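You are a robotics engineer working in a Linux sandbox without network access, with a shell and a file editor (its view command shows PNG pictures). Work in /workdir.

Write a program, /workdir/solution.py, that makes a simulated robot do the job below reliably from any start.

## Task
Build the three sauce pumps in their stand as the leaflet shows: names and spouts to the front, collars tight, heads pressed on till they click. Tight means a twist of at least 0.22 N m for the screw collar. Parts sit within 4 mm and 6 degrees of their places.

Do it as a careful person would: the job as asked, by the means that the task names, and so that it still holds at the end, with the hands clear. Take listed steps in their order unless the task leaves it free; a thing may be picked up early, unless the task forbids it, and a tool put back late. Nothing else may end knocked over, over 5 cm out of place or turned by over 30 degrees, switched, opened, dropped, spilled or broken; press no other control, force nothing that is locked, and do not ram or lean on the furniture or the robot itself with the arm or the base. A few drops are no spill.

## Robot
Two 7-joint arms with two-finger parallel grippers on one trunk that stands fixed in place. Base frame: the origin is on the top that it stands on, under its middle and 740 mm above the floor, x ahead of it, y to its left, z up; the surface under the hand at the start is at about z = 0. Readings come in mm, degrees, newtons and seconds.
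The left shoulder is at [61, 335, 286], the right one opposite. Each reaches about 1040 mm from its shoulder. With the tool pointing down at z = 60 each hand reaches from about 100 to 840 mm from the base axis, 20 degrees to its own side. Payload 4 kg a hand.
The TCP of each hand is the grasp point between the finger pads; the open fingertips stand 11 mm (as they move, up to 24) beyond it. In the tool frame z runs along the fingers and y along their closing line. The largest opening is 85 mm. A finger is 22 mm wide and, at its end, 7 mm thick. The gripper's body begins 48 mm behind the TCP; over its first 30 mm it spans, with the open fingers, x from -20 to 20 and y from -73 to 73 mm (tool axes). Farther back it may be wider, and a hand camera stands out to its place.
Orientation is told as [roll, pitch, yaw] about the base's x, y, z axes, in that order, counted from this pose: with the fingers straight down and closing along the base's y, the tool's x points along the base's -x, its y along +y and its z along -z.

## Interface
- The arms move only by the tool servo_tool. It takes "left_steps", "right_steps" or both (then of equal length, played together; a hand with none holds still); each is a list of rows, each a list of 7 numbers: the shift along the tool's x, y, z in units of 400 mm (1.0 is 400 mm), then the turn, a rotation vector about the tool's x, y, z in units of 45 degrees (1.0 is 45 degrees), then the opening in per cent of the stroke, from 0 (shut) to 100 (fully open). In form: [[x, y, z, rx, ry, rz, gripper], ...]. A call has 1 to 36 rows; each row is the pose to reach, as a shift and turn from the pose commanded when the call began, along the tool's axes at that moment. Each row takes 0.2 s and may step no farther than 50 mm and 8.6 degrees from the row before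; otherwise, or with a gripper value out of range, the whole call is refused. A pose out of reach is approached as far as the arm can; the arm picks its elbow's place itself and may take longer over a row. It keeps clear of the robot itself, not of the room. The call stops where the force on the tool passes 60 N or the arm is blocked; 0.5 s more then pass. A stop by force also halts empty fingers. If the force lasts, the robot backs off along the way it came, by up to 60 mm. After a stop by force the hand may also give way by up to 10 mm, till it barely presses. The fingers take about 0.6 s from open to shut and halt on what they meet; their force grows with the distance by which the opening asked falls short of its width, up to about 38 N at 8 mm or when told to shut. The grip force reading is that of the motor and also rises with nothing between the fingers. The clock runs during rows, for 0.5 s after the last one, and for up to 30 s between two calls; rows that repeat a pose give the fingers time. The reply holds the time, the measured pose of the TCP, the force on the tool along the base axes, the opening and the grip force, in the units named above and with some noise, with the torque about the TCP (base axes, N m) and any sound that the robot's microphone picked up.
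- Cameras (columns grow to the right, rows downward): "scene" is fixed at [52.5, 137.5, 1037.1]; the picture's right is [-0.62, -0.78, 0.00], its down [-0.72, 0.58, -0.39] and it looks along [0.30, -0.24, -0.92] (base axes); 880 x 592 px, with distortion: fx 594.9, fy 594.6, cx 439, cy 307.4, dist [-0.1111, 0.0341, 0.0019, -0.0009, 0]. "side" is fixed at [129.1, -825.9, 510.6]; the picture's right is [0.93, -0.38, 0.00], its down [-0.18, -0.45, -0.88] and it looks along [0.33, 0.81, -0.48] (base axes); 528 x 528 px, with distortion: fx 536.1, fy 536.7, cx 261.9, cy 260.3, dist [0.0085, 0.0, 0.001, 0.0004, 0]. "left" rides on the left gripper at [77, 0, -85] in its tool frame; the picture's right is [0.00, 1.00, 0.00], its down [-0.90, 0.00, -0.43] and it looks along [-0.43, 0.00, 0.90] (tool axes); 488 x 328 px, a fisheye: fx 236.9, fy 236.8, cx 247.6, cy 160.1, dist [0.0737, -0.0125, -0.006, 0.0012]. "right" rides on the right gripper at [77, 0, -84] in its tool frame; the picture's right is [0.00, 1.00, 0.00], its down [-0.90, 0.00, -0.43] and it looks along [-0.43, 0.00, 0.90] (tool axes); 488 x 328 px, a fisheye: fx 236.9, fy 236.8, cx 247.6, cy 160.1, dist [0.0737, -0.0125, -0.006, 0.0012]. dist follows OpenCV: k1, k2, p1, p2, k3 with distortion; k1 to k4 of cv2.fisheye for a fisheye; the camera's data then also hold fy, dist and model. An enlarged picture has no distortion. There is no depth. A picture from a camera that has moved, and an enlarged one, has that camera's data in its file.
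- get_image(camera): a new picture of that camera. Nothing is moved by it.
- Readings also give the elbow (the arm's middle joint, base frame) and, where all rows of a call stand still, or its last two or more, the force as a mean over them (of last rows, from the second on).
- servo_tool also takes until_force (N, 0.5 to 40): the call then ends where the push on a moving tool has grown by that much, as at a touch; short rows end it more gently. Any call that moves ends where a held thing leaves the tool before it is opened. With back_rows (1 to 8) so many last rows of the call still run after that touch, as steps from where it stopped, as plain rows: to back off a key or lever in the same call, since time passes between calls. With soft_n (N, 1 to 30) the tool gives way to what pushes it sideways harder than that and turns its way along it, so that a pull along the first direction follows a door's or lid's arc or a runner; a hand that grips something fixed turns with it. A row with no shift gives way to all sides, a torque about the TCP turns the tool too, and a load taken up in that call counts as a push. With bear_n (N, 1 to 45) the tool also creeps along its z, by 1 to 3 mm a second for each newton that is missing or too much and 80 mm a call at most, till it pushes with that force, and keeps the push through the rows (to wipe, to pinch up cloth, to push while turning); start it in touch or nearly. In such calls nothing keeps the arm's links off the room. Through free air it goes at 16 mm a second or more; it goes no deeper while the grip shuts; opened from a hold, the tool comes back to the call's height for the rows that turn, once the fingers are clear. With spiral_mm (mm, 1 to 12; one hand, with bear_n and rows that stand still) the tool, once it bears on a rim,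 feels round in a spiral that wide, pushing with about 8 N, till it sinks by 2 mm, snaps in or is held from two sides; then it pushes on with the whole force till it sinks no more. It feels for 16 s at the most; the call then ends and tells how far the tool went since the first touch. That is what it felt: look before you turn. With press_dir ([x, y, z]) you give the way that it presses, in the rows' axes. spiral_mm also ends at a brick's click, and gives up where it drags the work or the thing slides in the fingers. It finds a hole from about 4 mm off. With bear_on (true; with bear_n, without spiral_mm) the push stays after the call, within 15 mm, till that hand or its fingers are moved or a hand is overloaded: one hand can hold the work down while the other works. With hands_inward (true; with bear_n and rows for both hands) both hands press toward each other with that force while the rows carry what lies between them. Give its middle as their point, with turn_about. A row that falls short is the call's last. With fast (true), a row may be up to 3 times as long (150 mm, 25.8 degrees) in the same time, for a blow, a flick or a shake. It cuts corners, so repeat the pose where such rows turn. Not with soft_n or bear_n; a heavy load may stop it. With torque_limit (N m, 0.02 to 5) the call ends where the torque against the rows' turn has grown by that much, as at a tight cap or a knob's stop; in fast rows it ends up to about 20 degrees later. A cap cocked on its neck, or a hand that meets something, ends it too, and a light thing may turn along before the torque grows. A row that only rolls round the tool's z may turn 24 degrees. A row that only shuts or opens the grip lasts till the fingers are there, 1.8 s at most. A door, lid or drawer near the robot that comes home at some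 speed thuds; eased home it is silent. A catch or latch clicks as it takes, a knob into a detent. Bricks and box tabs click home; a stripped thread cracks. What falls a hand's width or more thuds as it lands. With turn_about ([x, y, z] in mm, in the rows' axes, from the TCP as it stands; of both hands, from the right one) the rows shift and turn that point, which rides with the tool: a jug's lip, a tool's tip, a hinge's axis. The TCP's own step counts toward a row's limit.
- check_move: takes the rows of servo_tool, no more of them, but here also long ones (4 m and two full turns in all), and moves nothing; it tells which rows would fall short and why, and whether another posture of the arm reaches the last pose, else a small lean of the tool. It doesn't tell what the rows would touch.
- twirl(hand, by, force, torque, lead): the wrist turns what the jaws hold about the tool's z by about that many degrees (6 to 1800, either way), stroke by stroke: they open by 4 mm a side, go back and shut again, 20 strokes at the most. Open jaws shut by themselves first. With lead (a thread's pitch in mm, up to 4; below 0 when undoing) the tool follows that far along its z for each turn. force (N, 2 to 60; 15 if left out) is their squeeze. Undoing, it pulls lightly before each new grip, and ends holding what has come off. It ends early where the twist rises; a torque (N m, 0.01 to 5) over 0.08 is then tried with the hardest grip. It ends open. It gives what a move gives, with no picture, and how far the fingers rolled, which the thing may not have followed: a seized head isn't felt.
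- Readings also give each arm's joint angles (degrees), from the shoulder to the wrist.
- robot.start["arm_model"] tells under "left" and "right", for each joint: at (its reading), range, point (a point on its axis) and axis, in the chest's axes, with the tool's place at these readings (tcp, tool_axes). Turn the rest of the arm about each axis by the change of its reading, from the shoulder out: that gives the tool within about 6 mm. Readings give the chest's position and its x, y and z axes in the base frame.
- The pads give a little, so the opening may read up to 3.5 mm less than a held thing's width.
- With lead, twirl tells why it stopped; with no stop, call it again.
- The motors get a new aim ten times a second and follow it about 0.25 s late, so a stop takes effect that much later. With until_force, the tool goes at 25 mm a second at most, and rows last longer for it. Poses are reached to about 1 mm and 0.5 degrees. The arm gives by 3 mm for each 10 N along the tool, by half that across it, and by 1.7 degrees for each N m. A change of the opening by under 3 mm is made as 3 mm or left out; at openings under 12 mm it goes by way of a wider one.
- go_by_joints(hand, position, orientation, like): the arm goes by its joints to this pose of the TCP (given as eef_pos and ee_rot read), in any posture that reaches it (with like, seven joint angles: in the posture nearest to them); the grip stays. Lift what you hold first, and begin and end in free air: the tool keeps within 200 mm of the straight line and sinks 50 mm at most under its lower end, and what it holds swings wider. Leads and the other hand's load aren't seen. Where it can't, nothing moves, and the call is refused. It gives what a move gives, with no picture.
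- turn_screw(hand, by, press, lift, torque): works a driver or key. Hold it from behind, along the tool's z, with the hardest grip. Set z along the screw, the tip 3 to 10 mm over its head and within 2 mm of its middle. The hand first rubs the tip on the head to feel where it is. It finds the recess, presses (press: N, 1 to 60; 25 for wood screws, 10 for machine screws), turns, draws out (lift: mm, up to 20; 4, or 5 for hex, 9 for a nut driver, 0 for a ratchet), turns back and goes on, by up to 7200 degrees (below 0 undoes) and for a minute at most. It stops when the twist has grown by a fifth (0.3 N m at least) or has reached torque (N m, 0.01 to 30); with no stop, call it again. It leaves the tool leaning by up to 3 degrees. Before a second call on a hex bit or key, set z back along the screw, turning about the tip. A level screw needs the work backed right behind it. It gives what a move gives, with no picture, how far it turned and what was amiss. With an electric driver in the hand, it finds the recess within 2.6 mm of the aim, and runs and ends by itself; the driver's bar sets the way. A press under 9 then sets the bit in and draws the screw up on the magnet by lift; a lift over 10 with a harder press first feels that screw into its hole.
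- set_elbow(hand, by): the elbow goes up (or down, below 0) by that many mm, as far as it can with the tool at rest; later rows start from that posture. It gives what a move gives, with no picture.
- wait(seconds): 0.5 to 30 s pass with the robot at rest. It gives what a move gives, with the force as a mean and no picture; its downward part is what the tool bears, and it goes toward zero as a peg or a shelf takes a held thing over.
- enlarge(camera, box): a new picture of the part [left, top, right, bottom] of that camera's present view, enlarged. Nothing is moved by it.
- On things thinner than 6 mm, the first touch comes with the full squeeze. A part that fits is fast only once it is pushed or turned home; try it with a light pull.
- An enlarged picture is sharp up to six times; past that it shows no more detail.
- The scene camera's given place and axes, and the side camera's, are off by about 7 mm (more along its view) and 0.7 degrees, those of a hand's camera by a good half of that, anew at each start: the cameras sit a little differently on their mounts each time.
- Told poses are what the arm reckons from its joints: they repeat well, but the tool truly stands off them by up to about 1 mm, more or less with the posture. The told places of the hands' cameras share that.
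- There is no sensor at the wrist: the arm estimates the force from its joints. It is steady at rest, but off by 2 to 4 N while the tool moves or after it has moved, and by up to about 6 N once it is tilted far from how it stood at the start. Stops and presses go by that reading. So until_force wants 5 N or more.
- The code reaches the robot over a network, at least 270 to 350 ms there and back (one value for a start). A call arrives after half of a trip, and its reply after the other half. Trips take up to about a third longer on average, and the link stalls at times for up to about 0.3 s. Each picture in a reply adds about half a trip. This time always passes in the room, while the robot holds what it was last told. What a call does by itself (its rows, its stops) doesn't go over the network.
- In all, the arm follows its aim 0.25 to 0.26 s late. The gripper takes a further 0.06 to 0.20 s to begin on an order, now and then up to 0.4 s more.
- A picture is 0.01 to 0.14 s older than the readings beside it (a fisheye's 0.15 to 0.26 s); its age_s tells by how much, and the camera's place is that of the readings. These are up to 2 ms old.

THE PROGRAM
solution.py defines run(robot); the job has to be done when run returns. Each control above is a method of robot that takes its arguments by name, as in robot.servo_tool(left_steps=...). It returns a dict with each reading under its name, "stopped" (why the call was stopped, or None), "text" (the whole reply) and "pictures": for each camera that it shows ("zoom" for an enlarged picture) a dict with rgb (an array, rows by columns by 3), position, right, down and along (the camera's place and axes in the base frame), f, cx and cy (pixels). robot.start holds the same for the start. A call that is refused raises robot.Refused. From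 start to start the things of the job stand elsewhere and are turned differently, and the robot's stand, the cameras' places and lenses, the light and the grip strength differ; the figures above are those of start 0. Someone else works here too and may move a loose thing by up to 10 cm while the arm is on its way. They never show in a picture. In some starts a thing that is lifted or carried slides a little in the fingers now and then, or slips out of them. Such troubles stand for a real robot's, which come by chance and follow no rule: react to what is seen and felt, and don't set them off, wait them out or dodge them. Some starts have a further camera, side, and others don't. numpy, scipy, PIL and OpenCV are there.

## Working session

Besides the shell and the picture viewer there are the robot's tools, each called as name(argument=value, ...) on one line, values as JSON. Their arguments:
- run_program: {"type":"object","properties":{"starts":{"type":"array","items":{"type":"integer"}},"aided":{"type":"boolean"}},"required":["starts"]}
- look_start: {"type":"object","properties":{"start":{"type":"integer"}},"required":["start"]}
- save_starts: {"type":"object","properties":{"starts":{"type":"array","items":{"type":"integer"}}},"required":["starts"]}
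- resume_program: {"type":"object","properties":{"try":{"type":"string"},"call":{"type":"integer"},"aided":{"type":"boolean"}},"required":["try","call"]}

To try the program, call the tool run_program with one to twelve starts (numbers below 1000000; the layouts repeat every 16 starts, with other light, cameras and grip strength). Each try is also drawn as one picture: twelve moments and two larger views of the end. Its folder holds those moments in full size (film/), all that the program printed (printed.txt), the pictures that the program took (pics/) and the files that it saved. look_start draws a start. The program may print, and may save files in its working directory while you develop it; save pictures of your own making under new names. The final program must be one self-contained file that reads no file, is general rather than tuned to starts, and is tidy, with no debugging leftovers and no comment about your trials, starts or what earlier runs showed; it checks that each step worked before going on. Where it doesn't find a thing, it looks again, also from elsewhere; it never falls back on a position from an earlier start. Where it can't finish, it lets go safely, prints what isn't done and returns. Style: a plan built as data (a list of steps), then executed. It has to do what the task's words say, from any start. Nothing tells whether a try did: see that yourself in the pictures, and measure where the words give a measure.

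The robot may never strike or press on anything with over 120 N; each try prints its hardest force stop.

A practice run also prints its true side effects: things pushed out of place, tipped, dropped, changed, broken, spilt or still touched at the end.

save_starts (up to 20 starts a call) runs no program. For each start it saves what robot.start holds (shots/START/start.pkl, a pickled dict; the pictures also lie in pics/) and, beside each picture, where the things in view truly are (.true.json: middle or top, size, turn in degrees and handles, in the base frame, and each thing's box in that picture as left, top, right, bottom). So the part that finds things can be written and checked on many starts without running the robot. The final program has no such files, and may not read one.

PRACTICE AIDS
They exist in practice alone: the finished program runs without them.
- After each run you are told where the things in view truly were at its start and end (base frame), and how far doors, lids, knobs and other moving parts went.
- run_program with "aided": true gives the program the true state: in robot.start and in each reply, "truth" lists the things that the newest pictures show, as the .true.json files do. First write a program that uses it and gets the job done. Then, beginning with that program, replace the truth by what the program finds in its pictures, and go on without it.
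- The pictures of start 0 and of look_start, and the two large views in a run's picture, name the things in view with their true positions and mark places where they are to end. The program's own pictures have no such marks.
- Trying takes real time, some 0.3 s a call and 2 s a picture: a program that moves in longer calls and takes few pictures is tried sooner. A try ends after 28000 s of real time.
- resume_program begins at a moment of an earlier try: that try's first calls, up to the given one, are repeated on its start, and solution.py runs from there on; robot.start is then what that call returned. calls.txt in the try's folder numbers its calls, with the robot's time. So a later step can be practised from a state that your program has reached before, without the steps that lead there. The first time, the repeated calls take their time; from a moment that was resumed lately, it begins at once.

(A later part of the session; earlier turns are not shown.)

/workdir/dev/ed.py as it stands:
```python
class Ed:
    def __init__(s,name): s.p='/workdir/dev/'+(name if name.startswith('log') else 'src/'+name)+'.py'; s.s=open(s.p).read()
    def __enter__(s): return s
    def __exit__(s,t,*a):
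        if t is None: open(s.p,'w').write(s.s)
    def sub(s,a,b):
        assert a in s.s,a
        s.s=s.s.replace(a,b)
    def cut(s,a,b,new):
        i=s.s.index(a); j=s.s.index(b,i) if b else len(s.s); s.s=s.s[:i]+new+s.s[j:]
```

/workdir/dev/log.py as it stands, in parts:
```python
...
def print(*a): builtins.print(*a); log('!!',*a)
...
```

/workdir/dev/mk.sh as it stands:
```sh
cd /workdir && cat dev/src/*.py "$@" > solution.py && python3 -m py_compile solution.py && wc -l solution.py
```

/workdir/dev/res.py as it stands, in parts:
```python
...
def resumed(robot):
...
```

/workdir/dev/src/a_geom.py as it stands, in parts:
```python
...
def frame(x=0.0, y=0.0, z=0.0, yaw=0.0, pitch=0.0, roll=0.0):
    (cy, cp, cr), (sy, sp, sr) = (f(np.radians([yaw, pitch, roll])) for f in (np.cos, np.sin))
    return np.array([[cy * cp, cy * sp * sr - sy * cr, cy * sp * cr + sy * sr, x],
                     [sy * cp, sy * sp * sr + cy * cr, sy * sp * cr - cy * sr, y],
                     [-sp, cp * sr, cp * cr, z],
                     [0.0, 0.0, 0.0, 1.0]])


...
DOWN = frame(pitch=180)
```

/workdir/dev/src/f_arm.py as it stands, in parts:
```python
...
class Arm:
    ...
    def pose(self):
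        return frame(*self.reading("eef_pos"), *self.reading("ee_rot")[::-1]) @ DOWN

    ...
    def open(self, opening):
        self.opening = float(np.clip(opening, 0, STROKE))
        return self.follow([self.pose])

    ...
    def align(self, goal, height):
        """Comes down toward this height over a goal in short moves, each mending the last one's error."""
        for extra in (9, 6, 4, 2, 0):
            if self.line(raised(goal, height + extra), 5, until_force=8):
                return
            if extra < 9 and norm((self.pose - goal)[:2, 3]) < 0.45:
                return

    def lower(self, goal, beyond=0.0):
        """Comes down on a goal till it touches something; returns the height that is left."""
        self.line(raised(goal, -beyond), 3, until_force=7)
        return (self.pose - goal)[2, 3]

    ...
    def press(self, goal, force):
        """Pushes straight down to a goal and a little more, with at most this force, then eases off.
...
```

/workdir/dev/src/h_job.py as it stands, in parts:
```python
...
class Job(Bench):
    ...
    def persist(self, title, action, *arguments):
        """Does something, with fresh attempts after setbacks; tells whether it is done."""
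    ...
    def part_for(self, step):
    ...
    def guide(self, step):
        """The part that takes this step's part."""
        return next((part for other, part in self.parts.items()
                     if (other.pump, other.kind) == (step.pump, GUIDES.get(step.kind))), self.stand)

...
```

```bash
cd /workdir && cat dev/src/f_arm.py dev/src/g_hold.py dev/src/e_room.py
```

```text
# ---------------------------------------------------------------------------------- arms

STROKE, SLIDE, CRUISE = 85.0, 16.0, 130.0
TRAVEL_STEP, CARRYING_STEP = 48.0, 26.0


class Setback(Exception):
    """An attempt has failed; the step may be tried again."""


class Blocked(Setback):
    """An arm did not get to a pose."""


class Arm:
    """One arm with its gripper and its camera. grasp is the tool's pose in its load's frame."""

    def __init__(self, robot, side):
        self.robot, self.side, self.readings = robot, side, robot.start
        self.opening = STROKE
        self.lens = robot.start["pictures"][side]
        camera = np.eye(4)
        camera[:3] = np.array([self.lens[key] for key in ("right", "down", "along", "position")]).T
        self.camera, self.mount = inv(self.pose) @ camera, np.eye(4)
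        self.load, self.grasp = None, None

    def reading(self, name):
        return np.array(self.readings[f"{self.side}_{name}"], float)

    @property
    def pose(self):
        return frame(*self.reading("eef_pos"), *self.reading("ee_rot")[::-1]) @ DOWN

    @property
    def width(self):
        return float(self.reading("width"))

    @property
    def heard_click(self):
        return any(sound in self.readings["text"] for sound in ("snap", "click"))

    @property
    def body(self):
        """Points on the hand and on what it holds, in the tool frame."""
        points = [cloud_of(gripper(round(self.width)), 12)]
        if self.load is None:
            return np.vstack([*points, cloud_of(gripper(round(self.opening)), 12)])
        return np.vstack([*points, moved(inv(self.grasp), cloud_of(self.load.solids, 12))])

    def distance(self, goal):
        """How far the tool is from a pose, with a degree counted as a millimetre."""
        return norm(motion_of(inv(goal) @ self.pose))

    def call(self, control, **arguments):
        """Uses a control of the robot; returns why it stopped early, if it did."""
        try:
            self.readings = getattr(self.robot, control)(**arguments)
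        except self.robot.Refused as refusal:
            raise Setback(f"{control} was refused: {refusal}") from None
        if self.load is not None:
            self.load.pose = self.pose @ inv(self.grasp)
            if self.width < 1.2 or "left the tool" in (self.readings["stopped"] or ""):
                self.load.score, self.load = 0, None
                raise Setback("it slipped from the fingers")
        return self.readings["stopped"]

    def follow(self, poses, **options):
        base, stopped = self.pose, None
        while poses and not stopped:
            motions = list(itertools.takewhile(lambda motion: norm(motion[3:]) < 160,
                                               (motion_of(inv(base) @ pose) for pose in poses[:36])))
            rows = [[*(motion[:3] / 400).tolist(), *(motion[3:] / 45).tolist(),
                     float(100 * self.opening / STROKE)] for motion in motions]
            stopped = self.call("servo_tool", **{f"{self.side}_steps": rows}, **options)
            base, poses = poses[len(rows) - 1], poses[len(rows):]
            if poses and self.distance(base) > 25:
                return stopped or "out of reach"
        return stopped

    def line(self, goal, step=30.0, **options):
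        return self.follow(between(self.pose, goal, step), **options)

    def shift(self, offset):
        return self.line(frame(*offset) @ self.pose)

    def open(self, opening):
        self.opening = float(np.clip(opening, 0, STROKE))
        return self.follow([self.pose])

    def travel(self, goal, room):
        far, laden = norm((goal - self.pose)[:2, 3]) > 100, self.load is not None
        poses = route(self.side, self.pose, goal, room, self.body, SLIDE * (far and laden),
                      CRUISE * (far and not laden), CARRYING_STEP if laden else TRAVEL_STEP)
        if poses is None:
            raise Blocked(f"the {self.side} arm finds no clear way")
        stopped = self.follow(poses)
        if not stopped and 3 < self.distance(goal) < 25:
            stopped = self.line(goal)
        if stopped or self.distance(goal) > 8:
            self.straighten()
            raise Blocked(f"the {self.side} arm stopped on its way: {stopped or 'out of reach'}")
        if abs(self.reading("joint angles")[2]) > 35 and abs(posture(self.side, goal)[0, 6]) < 140:
            self.call("set_elbow", hand=self.side, by=300)

    def straighten(self):
        """Rises clear of the table and, if the arm is twisted, takes its usual posture."""
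        self.shift([0, 0, max(340 - self.pose[2, 3], 0)])
        usual = JOINT_SIGNS[self.side] * posture(self.side, self.pose)[0]
        if np.abs(self.reading("joint angles") - usual)[:4].max() > 55:
            bearing, radius = polar(self.side, self.pose)[:2]
            self.shift(frame(yaw=bearing)[:3, 0] * (370 - radius))
            goal = around(self.side, bearing, 370, 340)
            self.call("go_by_joints", hand=self.side, position=goal[:3, 3].tolist(),
                      orientation=[0.0, 0.0, float(yaw_of(goal @ DOWN))],
                      like=(JOINT_SIGNS[self.side] * posture(self.side, goal)[0]).tolist())

    def align(self, goal, height):
        """Comes down toward this height over a goal in short moves, each mending the last one's error."""
        for extra in (9, 6, 4, 2, 0):
            if self.line(raised(goal, height + extra), 5, until_force=8):
                return
            if extra < 9 and norm((self.pose - goal)[:2, 3]) < 0.45:
                return

    def lower(self, goal, beyond=0.0):
        """Comes down on a goal till it touches something; returns the height that is left."""
        self.line(raised(goal, -beyond), 3, until_force=7)
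        return (self.pose - goal)[2, 3]

    def feel_round(self):
        """Bears down lightly and feels round for the hole under the load."""
        self.follow([self.pose] * 2, bear_n=10, spiral_mm=4, press_dir=(-self.pose[2, :3]).tolist())

    def press(self, goal, force):
        """Pushes straight down to a goal and a little more, with at most this force, then eases off.

        Returns the height that is left, and whether a click was heard.
        """
        start, rest = self.pose, self.reading("contact_force")
        ordered, clicked, firm = np.zeros(3), False, 0
        while firm < 3 and -ordered[2] < 60:
            push, error = self.reading("contact_force") - rest, (goal - self.pose)[:3, 3]
            if push[2] > force or error[2] > 3:
                break
            offset = np.r_[np.clip(0.6 * error[:2] + 0.25 * push[:2], -2, 2), -2.5]
            ordered += offset
            stopped = self.shift(offset)
            clicked |= self.heard_click
            firm += (self.pose - goal)[2, 3] < 1.5
            if stopped:
                return (self.pose - goal)[2, 3], clicked
        left = (self.pose - goal)[2, 3]
        self.line(frame(*((self.pose - start)[:3, 3] - ordered)) @ self.pose, 8)
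        return left, clicked or self.heard_click

    def picture(self, box):
        picture = self.robot.enlarge(camera=self.side, box=[int(v) for v in box])["pictures"]["zoom"]
        return View(picture, self.mount, self.pose, self.width)

    def look(self, points, margin=12):
        """An enlarged picture round some points of the room."""
        local = moved(inv(self.pose @ self.camera @ self.mount), points)
        angle = np.arctan2(norm(local[:, :2], axis=1), local[:, 2])[:, None]
        bent = angle * np.polyval([*self.lens["dist"][::-1], 1], np.minimum(angle, 1.3) ** 2)
        size = np.array(self.lens["rgb"].shape[1::-1])
        pixels = np.clip(unit(local[:, :2]) * bent * self.lens["f"] + [self.lens["cx"], self.lens["cy"]], 0, size)
        side = np.clip(np.ptp(pixels, axis=0).max() + 2 * margin, 80, size.min())
        corner = np.clip((pixels.min(0) + pixels.max(0) - side) / 2, 0, size - side)
        return self.picture([*corner, *(corner + side)])


# -------------------------------------------------------------------------------- grasps

def both_ways(*angles):
    return tuple(dict.fromkeys(sign * angle for angle in angles for sign in (1, -1)))


ALL_ROUND = tuple(range(0, 360, 15))
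LEANS = both_ways(0, 12, 24, 36, 45, 57, 78, 90, 123, 135)


@dataclass(frozen=True)
class Hold:
    """How a kind of part is gripped and set in.

    It is gripped at one of its points, at one of its turns, leans and rolls. Within span of their
    middle, the fingertips stay at least lowest over its foot. Its foot ends at the height seat in
    the stand. Counted from there, it meets its hole's rim at entry, may halt at perch till it is
    made fast, is felt into its hole if it stops above snag, and may be let go below loose. It comes
    down run_up in front of its place. A shift in the fingers counts as seen if it exceeds blur.
    """
    height: float
    width: float
    points: tuple
    lowest: float
    turns: tuple
    seat: float
    entry: float
    perch: float = 0.0
    snag: float = 3.5
    loose: float = 3.5
    run_up: float = 0.0
    blur: float = 2.5
    span: float = 11.0
    leans: tuple = LEANS
    rolls: tuple = (0,)


HOLDS = {
    "crock": Hold(78, 56, ((0, 0, 50),), 34, (0, 90, 180, 270), seat=POCKET_FLOOR, entry=18),
    "barrel": Hold(90, 19.4, ((0, 0, 84),), 72.5, ALL_ROUND, seat=18, entry=68),
    "collar": Hold(17, 47, ((0, 0, 9),), 2.5, ALL_ROUND, seat=75.5, entry=19, perch=4.4, snag=8, loose=8),
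    "plunger": Hold(50, 12, ((0, 0, 27),), 24.5, ALL_ROUND, seat=88, entry=20, perch=17.5, snag=19, loose=19, span=5),
    "head": Hold(21, 26, ((0, 0, 10), (5, 0, 10), (-5, 0, 10)), 3, (0, 180, -15, 15, 165, 195, -30, 30, 150, 210),
                 seat=130, entry=8, perch=7.3, snag=10.8, loose=10.8),
    "pan": Hold(18, 3, tuple(itertools.product((18.4, -18.4), (44, -44, 38, -38, 50, -50), (13,))), 8.7, (90, 270),
                seat=RECESS_FLOOR, entry=10, snag=1.5, loose=9, run_up=25, blur=12),
}


def makeshift(kind, width, points, leans, **others):
    """A hold that only serves to lay a fallen part down more handily."""
    return kind, replace(HOLDS[kind], width=width, points=points, lowest=-99, leans=both_ways(*leans), **others)


MAKESHIFTS = (makeshift("barrel", 22, ((0, 0, 47),), (78, 90, 112, 135)),
              makeshift("barrel", 8, ((0, 0, 12),), (45, 57, 68, 78, 90, 112)),
              makeshift("plunger", 12, ((0, 0, 10), (0, 0, 22)), (57, 78, 90, 102, 123)),
              makeshift("head", 7.5, ((26, 0, 13.8), (40, 0, 13.6)), (0,), turns=(0, 180), rolls=(0, 90, -90, 180)))


def grasps_of(part, hold):
    """Tool poses in the part's frame, each as deep as the part and the table allow, with a cost."""
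    for point, turn, lean, roll in itertools.product(hold.points, hold.turns, hold.leans, hold.rolls):
        centred = frame(*point, turn, lean, roll) @ DOWN
        tool = part.pose @ centred
        floors = [(tool, 2.2, 11), (centred, hold.lowest, hold.span)][:1 + (abs(lean) <= 90)]
        depth = min((pose[2, 3] - floor - span * abs(pose[2, 0])) / max(-pose[2, 2], 0.1)
                    for pose, floor, span in floors)
        if depth > -6 and tool[2, 2] < -0.5 and abs(tool[2, 1]) < 0.5:
            yield (centred @ frame(z=min(depth, 16) - fingertip(hold.width)),
                   (180 - lean_of(tool)) / 2 + 60 * abs(tool[2, 1]) + 2 * min(norm(point[:2]), 5))


def strain(side, tool, body, room, rise=0.0):
    """How awkward a tool pose is, for the arm and among the things; infinite if it can't be taken."""
    spare = ease(side, [tool, raised(tool, rise)]).min()
    if spare < 2:
        return np.inf
    points = moved(tool, body)
    gap, roll = room.gap(points), abs(posture(side, tool)[0, 6])
    return 60 / spare + 40 / gap + room.risk(points) / 4 + max(roll - 125, 0) / 3 if gap else np.inf


def transfers(side, part, hold, goals, room):
    """The ways to carry a part to one of some goals, as (cost, opening, grasp, goal)."""
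    known = {}
    wide, narrow = ((hold.width + extra, np.vstack([cloud_of(gripper(round(hold.width + e)), 10) for e in (0, extra)]))
                    for extra in (18, 9))
    for grasp, cost in grasps_of(part, hold):
        taking, opening = min((strain(side, part.pose @ grasp, hand, room, 70) + 3 * rank, opening)
                              for rank, (opening, hand) in enumerate((wide, narrow)))
        for goal in goals if taking < np.inf else ():
            tool = goal @ grasp
            key = (np.round(tool, 1) + 0).tobytes()
            if key not in known and tool[2, 2] < -0.5:
                known[key] = (strain(side, tool, narrow[1], room, hold.entry + 40)
                              + abs(posture(side, tool)[0, 6]) / 60)
            if known.get(key, np.inf) < np.inf:
                yield cost + taking + known[key], opening, grasp, goal


def alike(kind, pose):
    """The poses in which a part looks the same as in this one."""
    period = 360 if kind == "crock" else SYMMETRY[kind] or 15
    return [pose @ frame(yaw=yaw) for yaw in range(0, 360, period)]


# --------------------------------------------------------------------------- free space

class Room:
    """A map of how high things stand. Ground beyond the kit may hold things of unknown shape."""

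    CELL, CORNER, SIZE = 2.0, np.array([-300.0, -1200.0]), (700, 1150)
    MARGINS = (1, 2, 4, 8, 14)
    STRANGE_HEIGHT, LEAFLET_HEIGHT, LEAFLET_DEPTH, WALL_DEPTH = 180.0, 275.0, 140.0, 188.0
    ROBOT = (rod(72, 0, 400, place=(60, 330)), rod(72, 0, 400, place=(60, -330)), Solid(90, 75, 0, 400, 45))

    def __init__(self, parts, worktop):
        ground = np.stack(np.indices(self.SIZE), -1) * self.CELL + self.CORNER
        height, robot = np.zeros((2, *self.SIZE), np.float32)
        for part in parts:
            points = part.cloud(1.4)
            np.maximum.at(height, self.cells(points), points[:, 2])
        robot[self.cells(cloud_of(self.ROBOT, 5))] = self.ROBOT[0].z1
        robot = cv2.morphologyEx(robot, cv2.MORPH_CLOSE, np.ones((5, 5)))
        self.from_robot = self.distance_to(robot > 0) - self.distance_to(robot == 0)
        leaflet = next((part.pose for part in parts if part.kind == "leaflet"), None)
        if leaflet is None:
            height = np.maximum(height, self.LEAFLET_HEIGHT)
            self.depth = self.beyond = np.zeros(self.SIZE, np.float32)
        else:
            self.depth = (leaflet[:2, 3] - ground) @ leaflet[:2, 0]
            height[self.depth > self.WALL_DEPTH] = 2000
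            inside = np.zeros(self.SIZE, np.uint8)
            kit = np.vstack([worktop, *(part.cloud(100) for part in parts if part.kind == "stand" or not len(worktop))])
            cv2.fillConvexPoly(inside, cv2.convexHull(np.int32(np.c_[self.cells(kit)][:, ::-1])), 1)
            self.beyond = self.distance_to(inside)
        self.strange = np.where(self.depth > 0, self.LEAFLET_HEIGHT, self.STRANGE_HEIGHT)
        discs = (cv2.getStructuringElement(cv2.MORPH_ELLIPSE, (m | 1, m | 1)) for m in self.MARGINS)
        self.heights = [cv2.dilate(height, disc) for disc in discs]

    def distance_to(self, cells):
        return cv2.distanceTransform(np.uint8(cells == 0), cv2.DIST_L2, 3) * self.CELL

    def space(self, spots):
        """How far spots on the table are from the nearest thing, and from unknown ground."""
        return self.distance_to((self.heights[0] > 0) | (self.beyond > 40) | (self.from_robot < 0))[self.cells(spots)]

    def cells(self, points):
        index = np.clip(np.rint((points[..., :2] - self.CORNER) / self.CELL), 0, np.subtract(self.SIZE, 1))
        return index[..., 0].astype(int), index[..., 1].astype(int)

    def gap(self, points):
        """The widest of the margins that all points keep from known things; 0 if they touch."""
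        cells = self.cells(points)
        return max([m for m, height in zip(self.MARGINS, self.heights)
                    if (points[..., 2] > height[cells] + 1.5).all() and self.from_robot[cells].min() > 0], default=0)

    def fall(self, points):
        """How far the points can sink together till one of them rests on something."""
        return (points[..., 2] - self.heights[0][self.cells(points)]).min(axis=-1)

    def risk(self, points):
        """How far the points reach out over unknown ground, toward the wall or toward the robot."""
        cells = self.cells(points)
        return max((self.beyond[cells] * (points[..., 2] < self.strange[cells])).max(),
                   2 * (self.depth[cells].max() - self.LEAFLET_DEPTH), 2 * (35 - self.from_robot[cells].min()))

    def lift(self, points):
        """How far the points have to be raised to pass well over everything."""
        cells = self.cells(points)
        floor = np.maximum(self.heights[-1][cells], (self.beyond[cells] > 60) * self.strange[cells])
        return (floor + 14 - points[..., 2]).max(axis=-1)


def paths(side, start, goal):
    """Some ways over the table from one tool pose to another, the plainest first."""
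    ends = polar(side, start), polar(side, goal)
    span = np.abs(ends[1] - ends[0])
    count = 2 * int(max(np.hypot(span[1], np.radians(span[0]) * max(ends[0][1], ends[1][1])) / 42,
                        np.hypot(abs((ends[1] - ends[0])[[0, 5]] @ [1, -1]), norm(span[3:5])) / 8) + 1)
    share = np.linspace(0, 1, count + 1)
    midway = np.minimum(1, 4 * np.minimum(share, 1 - share))
    arc = ends[0] + np.outer(share, ends[1] - ends[0])
    chord, tucked, bowed = arc.copy(), arc.copy(), arc.copy()
    x, y = (start[:2, 3] + np.outer(share, (goal - start)[:2, 3]) - SHOULDER[side][:2]).T
    for values, ahead in ((chord, x), (bowed, x + midway * (290 - x))):
        values[:, 0], values[:, 1] = np.degrees(np.arctan2(y, ahead)), np.hypot(ahead, y)
    tucked[:, 1] += midway * (360 - arc[:, 1])
    for turning in (share, np.clip(2 * share - 0.5, 0, 1), np.minimum(2 * share, 1), np.maximum(2 * share - 1, 0)):
        for values in (chord, arc, tucked, bowed):
            values[:, 3:] = ends[0][3:] + np.outer(turning, (ends[1] - ends[0])[3:])
            yield np.array([from_polar(side, row) for row in values])


def route(side, start, goal, room, body, extra, lowest, step):
    """Tool poses from start to goal: up, over as low as is clear, and down. None if there is no way."""
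    options = []
    for detour, poses in enumerate(paths(side, start, goal)):
        points = np.array([moved(pose, body) for pose in poses])
        need = np.maximum(poses[:, 2, 3] + room.lift(points) + extra, lowest)
        apart = np.abs(np.subtract.outer(*[np.arange(len(poses))] * 2))
        need = np.r_[start[2, 3], (need - 30 * np.maximum(apart - 1, 0)).max(1), goal[2, 3]]
        poses[:, 2, 3] = np.minimum(np.maximum.accumulate(need), np.maximum.accumulate(need[::-1])[::-1])[1:-1]
        spare, aloof = ease(side, poses).min(), room.from_robot[room.cells(points)].min(axis=1)
        if spare > min(0, ease(side, start)[0]) - 3 and aloof.min() > min(8, aloof[0], aloof[-1]) - 4:
            steep, squeeze = max(UPPER_ARM_LEAN - posture(side, poses)[:, 1].min(), 0), max(35 - aloof.min(), 0)
            options.append((poses[:, 2, 3].max() + 12 * detour + 3 * squeeze + 5 * steep - 3 * min(spare, 10),
                            detour, poses))
    if not options:
        return None
    corners = [start, *min(options)[2][::2], goal]
    return [pose for a, b in zip(corners, corners[1:]) if norm(motion_of(inv(a) @ b)) > 0.5
            for pose in between(a, b, step, 8.4)]
```

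```bash
cd /workdir && cat > dev/x5.py <<'E'
def _run(robot):
    job,todo=resumed(robot); step=todo[0]; arm=job.arms[0]
    head=job.part_for(step); plunger=job.guide(step); plunger.pose[:2,3]=469.7,113.7
    seat=job.seat(step); arm.opening=0
    tool=seat@frame(z=27,yaw=-15)@DOWN
    print(arm.press(tool,45)); arm.open(35)
    head.pose=seat; job.fast.add(step)
    job.persist(step,job.attempt,step)
    job.persist('clear',job.withdraw)
E
python dev/res.py 022_start101 'steak head' dev/x5.py; sed -n 320,365p dev/src/h_job.py
```

```text
1872 solution.py
resume 022_start101 call 536
    def seat(self, step):
        """Where a step's part belongs: in the stand, on the axis of the part that takes it."""
        pose, guide = self.stand.pose @ frame(*step.place), self.guide(step)
        if guide is not self.stand:
            pose[:2, 3] = moved(guide.pose, np.array([0, 0, max(solid.z1 for solid in guide.solids)]))[:2]
        return pose

    def misfit(self, step):
        """How far a step's part is from its seat: sideways, in height, and by angle."""
        seats = alike(step.kind, self.seat(step)) + alike(step.kind, self.stand.pose @ frame(*step.place))
        error = min((motion_of(inv(seat) @ self.parts[step].pose) for seat in seats), key=norm)
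        return norm(error[:2]), error[2], norm(error[3:6 if SYMMETRY[step.kind] else 5])

    def is_in(self, step):
        aside, height, angle = self.misfit(step)
        straight = lean_of(self.parts[step].pose) < 10 if step.kind == "head" else angle < ANGLE
        return aside < ASIDE and height < HOLDS[step.kind].perch + HEIGHT and straight

    # Picking up

    def ways(self, part, goals, *makeshifts):
        """The ways to carry a part to one of some goals, the best first."""
        room, ways = self.room(part), []
        for arm, hold in itertools.product(self.arms, (HOLDS[part.kind], *makeshifts)):
            idle = norm((arm.pose - self.stand.pose)[:2, 3]) / 100
            for cost, opening, grasp, goal in transfers(arm.side, part, hold, goals, room):
                again = sum(other is arm and np.trace((part.pose @ grasp)[:3, :3].T @ tool[:3, :3]) > 2.6
                            for other, tool in self.tried)
                ways.append(Way(cost + idle + 25 * again, arm, hold.width, opening, grasp, goal))
        return sorted(ways, key=lambda way: way.cost)

    def passable(self, part, ways):
        """The first of some ways on which the arm has room to carry the part, if there is one."""
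        room = self.room(part)
        for way in ways[:30]:
            body = np.vstack([cloud_of(gripper(round(way.width)), 12),
                              moved(inv(way.grasp), cloud_of(part.solids, 12))])
            goal = raised(way.goal @ way.grasp, HOLDS[part.kind].entry + 24)
            if route(way.arm.side, part.pose @ way.grasp, goal, room, body, SLIDE, 0, CARRYING_STEP):
                return way
        return None

    def free_places(self, part, rests):
        """Poses for a part on open table, within easy reach of an arm."""
        room, places = self.room(part), []
        spots = np.array(list(itertools.product(range(180, 520, 20), range(-760, 400, 20))), float)
```

resume_program(try="022_start101", call=565, aided=true)

```text
start 101: the program ran to its end; ended at 1508 s after 31 calls; force stops 0; side effects: none; picture: runs/024_start101/film.png
truly, at the start (base frame, mm): pump stand middle [448.0, 25.0, 13.0], turned -87.0 degrees; steak crock middle [235.0, 305.0, 39.0], turned 170.0 degrees; pump barrel middle [642.0, -322.0, 45.0], turned 108.0 degrees; pump plunger middle [336.0, -158.0, 30.0], turned -91.0 degrees; chili crock middle [492.0, 307.0, 39.0], turned 67.0 degrees; pump barrel middle [308.0, 26.0, 45.0], turned 59.0 degrees; pump plunger middle [402.0, -159.0, 30.0], turned -91.0 degrees; mustard crock middle [665.0, 267.0, 39.0], turned -140.0 degrees; pump barrel middle [528.0, -286.0, 45.0], turned -122.0 degrees; pump plunger middle [468.0, -160.0, 30.0], turned -91.0 degrees; drip pan middle [150.0, -4.0, 9.0], turned 88.0 degrees; screw collar middle [400.0, 338.0, 9.0], turned -69.0 degrees; pump head middle [219.0, -229.0, 11.0], turned -47.0 degrees; screw collar middle [260.0, 176.0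, 9.0], turned -65.0 degrees; pump head middle [316.0, -88.0, 11.0], turned -62.0 degrees; screw collar middle [429.0, 227.0, 9.0], turned -91.0 degrees
truly, at the end (base frame, mm): pump stand middle [448.0, 25.0, 13.0], turned -87.0 degrees; steak crock middle [469.0, 115.0, 47.0], turned -87.0 degrees; pump barrel middle [479.0, -62.0, 63.0], turned -127.0 degrees; pump plunger middle [479.0, -62.0, 114.0], turned -42.0 degrees; chili crock middle [474.0, 27.0, 47.0], turned -86.0 degrees; pump barrel middle [469.0, 114.0, 63.0], turned 111.0 degrees; pump plunger middle [474.0, 27.0, 114.0], turned -43.0 degrees; mustard crock middle [478.0, -61.0, 47.0], turned -86.0 degrees; pump barrel middle [474.0, 28.0, 63.0], turned -59.0 degrees; pump plunger middle [470.0, 114.0, 113.0], turned -27.0 degrees; drip pan middle [150.0, -4.0, 9.0], turned 88.0 degrees; screw collar middle [478.0, -61.0, 84.0], turned 158.0 degrees; pump head middle [219.0, -229.0, 11.0], turned -47.0 degrees; screw collar middle [474.0, 27.0, 84.0], turned -70.0 degrees; pump head middle [447.0, 113.0, 141.0], turned -88.0 degrees; screw collar middle [469.0, 115.0, 84.0], turned 81.0 degrees
(np.float64(-1.3000000000000114), True)
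```

```bash
cd /workdir && grep -v "^         " runs/024_start101/log.txt | cut -c1-200 | tail -50
```

```text
   #1 l press servo 1  t 1468 [469.7 113.9 163.5] [  0.    0.1 167.5] F [-1.5 -1.1  5.4] w 25.6 q [ 34  29   9  96  -5  55 -10] 
   #2 l press servo 1  t 1469 [470.1 113.7 163.5] [  0.    0.1 167.5] F [-2.4 -0.6  8.7] w 25.6 q [ 34  29   9  96  -5  55 -10] 
   #3 l press servo 1  t 1470 [470.  113.8 163.5] [  0.1   0.4 167.6] F [-1.6 -0.9 13.9] w 25.6 q [ 34  29   9  96  -5  55 -10] 
   #4 l press servo 1  t 1471 [470.  113.7 163.5] [  0.1   0.5 167.6] F [-2.1 -0.6 17.3] w 25.6 q [ 34  29   9  96  -5  55 -10] 
   #5 l press servo 1  t 1472 [469.9 113.7 163.4] [  0.1   0.6 167.6] F [-1.7 -0.6 20.8] w 25.6 q [ 34  29   9  97  -5  54 -10] 
   #6 l press servo 1  t 1473 [470.  113.6 163.4] [  0.1   0.7 167.6] F [-3.  -0.1 26.1] w 25.6 q [ 34  29   9  97  -5  54 -10] 
   #7 l press servo 1  t 1474 [470.  113.6 163.1] [  0.1   0.9 167.6] F [-2.5 -0.2 29. ] w 25.6 q [ 34  29   9  97  -5  54 -10] 
   #8 l press servo 1  t 1475 [470.7 113.9 162.3] [  0.3   1.1 167.6] F [-2.  -1.4 31.6] w 25.6 q [ 34  29   9  97  -5  53 -10] 
   #9 l press servo 1  t 1476 [469.9 114.2 156.1] [  0.2   1.2 167.6] F [-0.4 -1.3 25.8] w 25.6 q [ 34  29   9  98  -5  52 -10] 
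   #10 l press servo 1  t 1477 [469.9 114.1 156. ] [  0.3   1.4 167.6] F [ 0.1 -1.3 28.8] w 25.6 q [ 34  29   9  98  -5  52 -10] 
   #11 l press servo 1  t 1478 [470.1 114.  155.7] [  0.3   1.5 167.6] F [-1.2 -0.8 33.7] w 25.6 q [ 34  29   9  98  -5  52 -10] 
   #12 l press servo 3  t 1480 [470.5 113.8 155.8] [ -0.1   0.2 167.5] F [-0.5 -1.6  1.7] w 25.6 q [ 34  30   9  97  -5  54 -10] 
  -> (np.float64(-1.3000000000000114), True)
!! (np.float64(-1.3000000000000114), True)
   #13 l  servo 1  t 1481 [470.5 113.8 154.7] [ -0.1   0.1 167.5] F [-0.7 -2.1 -0.3] w 35.6 q [ 34  30   9  97  -5  54 -10] 
==== STEP steak head real 63
   #14 l check servo 3  t 1483 [469.5 113.5 191.5] [ -0.1   0.2 167.5] F [-1.  -0.5 -0.7] w 35.6 q [ 34  27   9  94  -4  59 -11] 
   #15 picture 0 f 978
   #16 l check/peek servo 3  t 1485 [411.3 126.4 211.5] [ -0.1  -0.2 167.6] F [-0.6 -1.3 -0.7] w 35.6 q [ 36  19   8 102  -3  59 -14] 
   #17 picture 1 f 842
  refit check 2 True head [469.6 114.1 131.4] yaw -177.3 lean 7.0 sc 0.75 | true-est [ 0.1  0.5 -0.5] dyaw -1 tilt 7 z [129.0, 159.0]
   #18 l check/true_up servo 4  t 1489 [472.7 113.7 187.3] [  -2.5   -6.7 -177. ] F [-0.3 -1.4 -2.4] w 38.4 q [ 34  32  12  86  -7  70 -24] 
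   #19 l true_up/align servo 5 {'until_force': 8} t 1491 [472.2 111.9 167.9] [  -2.9   -6.3 -177.6] F [ 0.4 -2.2 -0.5] w 38.4 q [ 34  34  11  87  -7  66 -24] 
   #20 l true_up/align servo 1 {'until_force': 8} t 1492 [472.5 113.3 163.7] [  -2.9   -6.3 -177. ] F [ 1.1 -1.6 -1.1] w 38.4 q [ 34  34  11  88  -7  66 -24] 
   #21 l check/true_up servo 1  t 1494 [472.6 112.9 164.1] [  -2.9   -6.2 -177.1] F [ 1.  -2.1 -1. ] w 26.0 q [ 34  34  11  88  -7  66 -24] 
   #22 l check/true_up servo 1  t 1495 [470.7 114.2 164. ] [   0.2    0.  -177.7] F [-3.3  0.2 10.5] w 26.0 q [ 35  29  11  96  -7  55 -24] 
   #23 l check/true_up servo 1  t 1496 [470.8 114.2 164. ] [   0.2   -0.1 -177.7] F [-1.  -1.7 -1. ] w 38.4 q [ 35  29  11  96  -7  56 -24] 
   #24 l check servo 3  t 1498 [468.3 114.1 185.6] [   0.3    0.3 -177.2] F [ 0.  -0.6 -1.3] w 38.4 q [ 36  27  12  95  -6  58 -25] 
   #25 l check servo 1  t 1499 [469.5 113.5 190.3] [  -0.3    0.  -177.2] F [-0.5 -1.1 -1.2] w 38.4 q [ 36  27  12  94  -6  60 -25] 
   #26 picture 2 f 989
   #27 l check/peek servo 3  t 1502 [409.8 111.2 212.2] [   0.1   -0.1 -177.6] F [-0.4  0.  -0.8] w 38.4 q [ 40  20  11 101  -4  60 -30] 
   #28 picture 3 f 856
  refit check 2 True head [470.2 114.3 131. ] yaw -178.0 lean 0.7 sc 0.74 | true-est [ 0.7 -0.5 -0.7] dyaw -0 tilt 2 z [130.0, 153.0]
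  misfit [0.8 1.  0.9]
==== STEP clear real 91
   #29 l park servo 16  t 1508 [372.8 610.8 320.4] [ -0.2  -0.3 132. ] F [-1.3 -1.1 -2.7] w 38.4 q [-24  16  23  87  -6  79  96] 
end real 96 cpu 5 mem 207
```

```bash
cd /workdir && cat > /tmp/e.py <<'E'
import sys; sys.path.insert(0,'dev')
from ed import Ed
with Ed('h_job') as e:
    e.sub("""        arm.align(head.pose @ grasp, 0)
        arm.open(0)
""","""        arm.align(head.pose @ grasp, 4)
        arm.lower(head.pose @ grasp)
        arm.open(0)
""")
E
python /tmp/e.py && sh dev/mk.sh dev/log.py
```

```text
1844 solution.py
```

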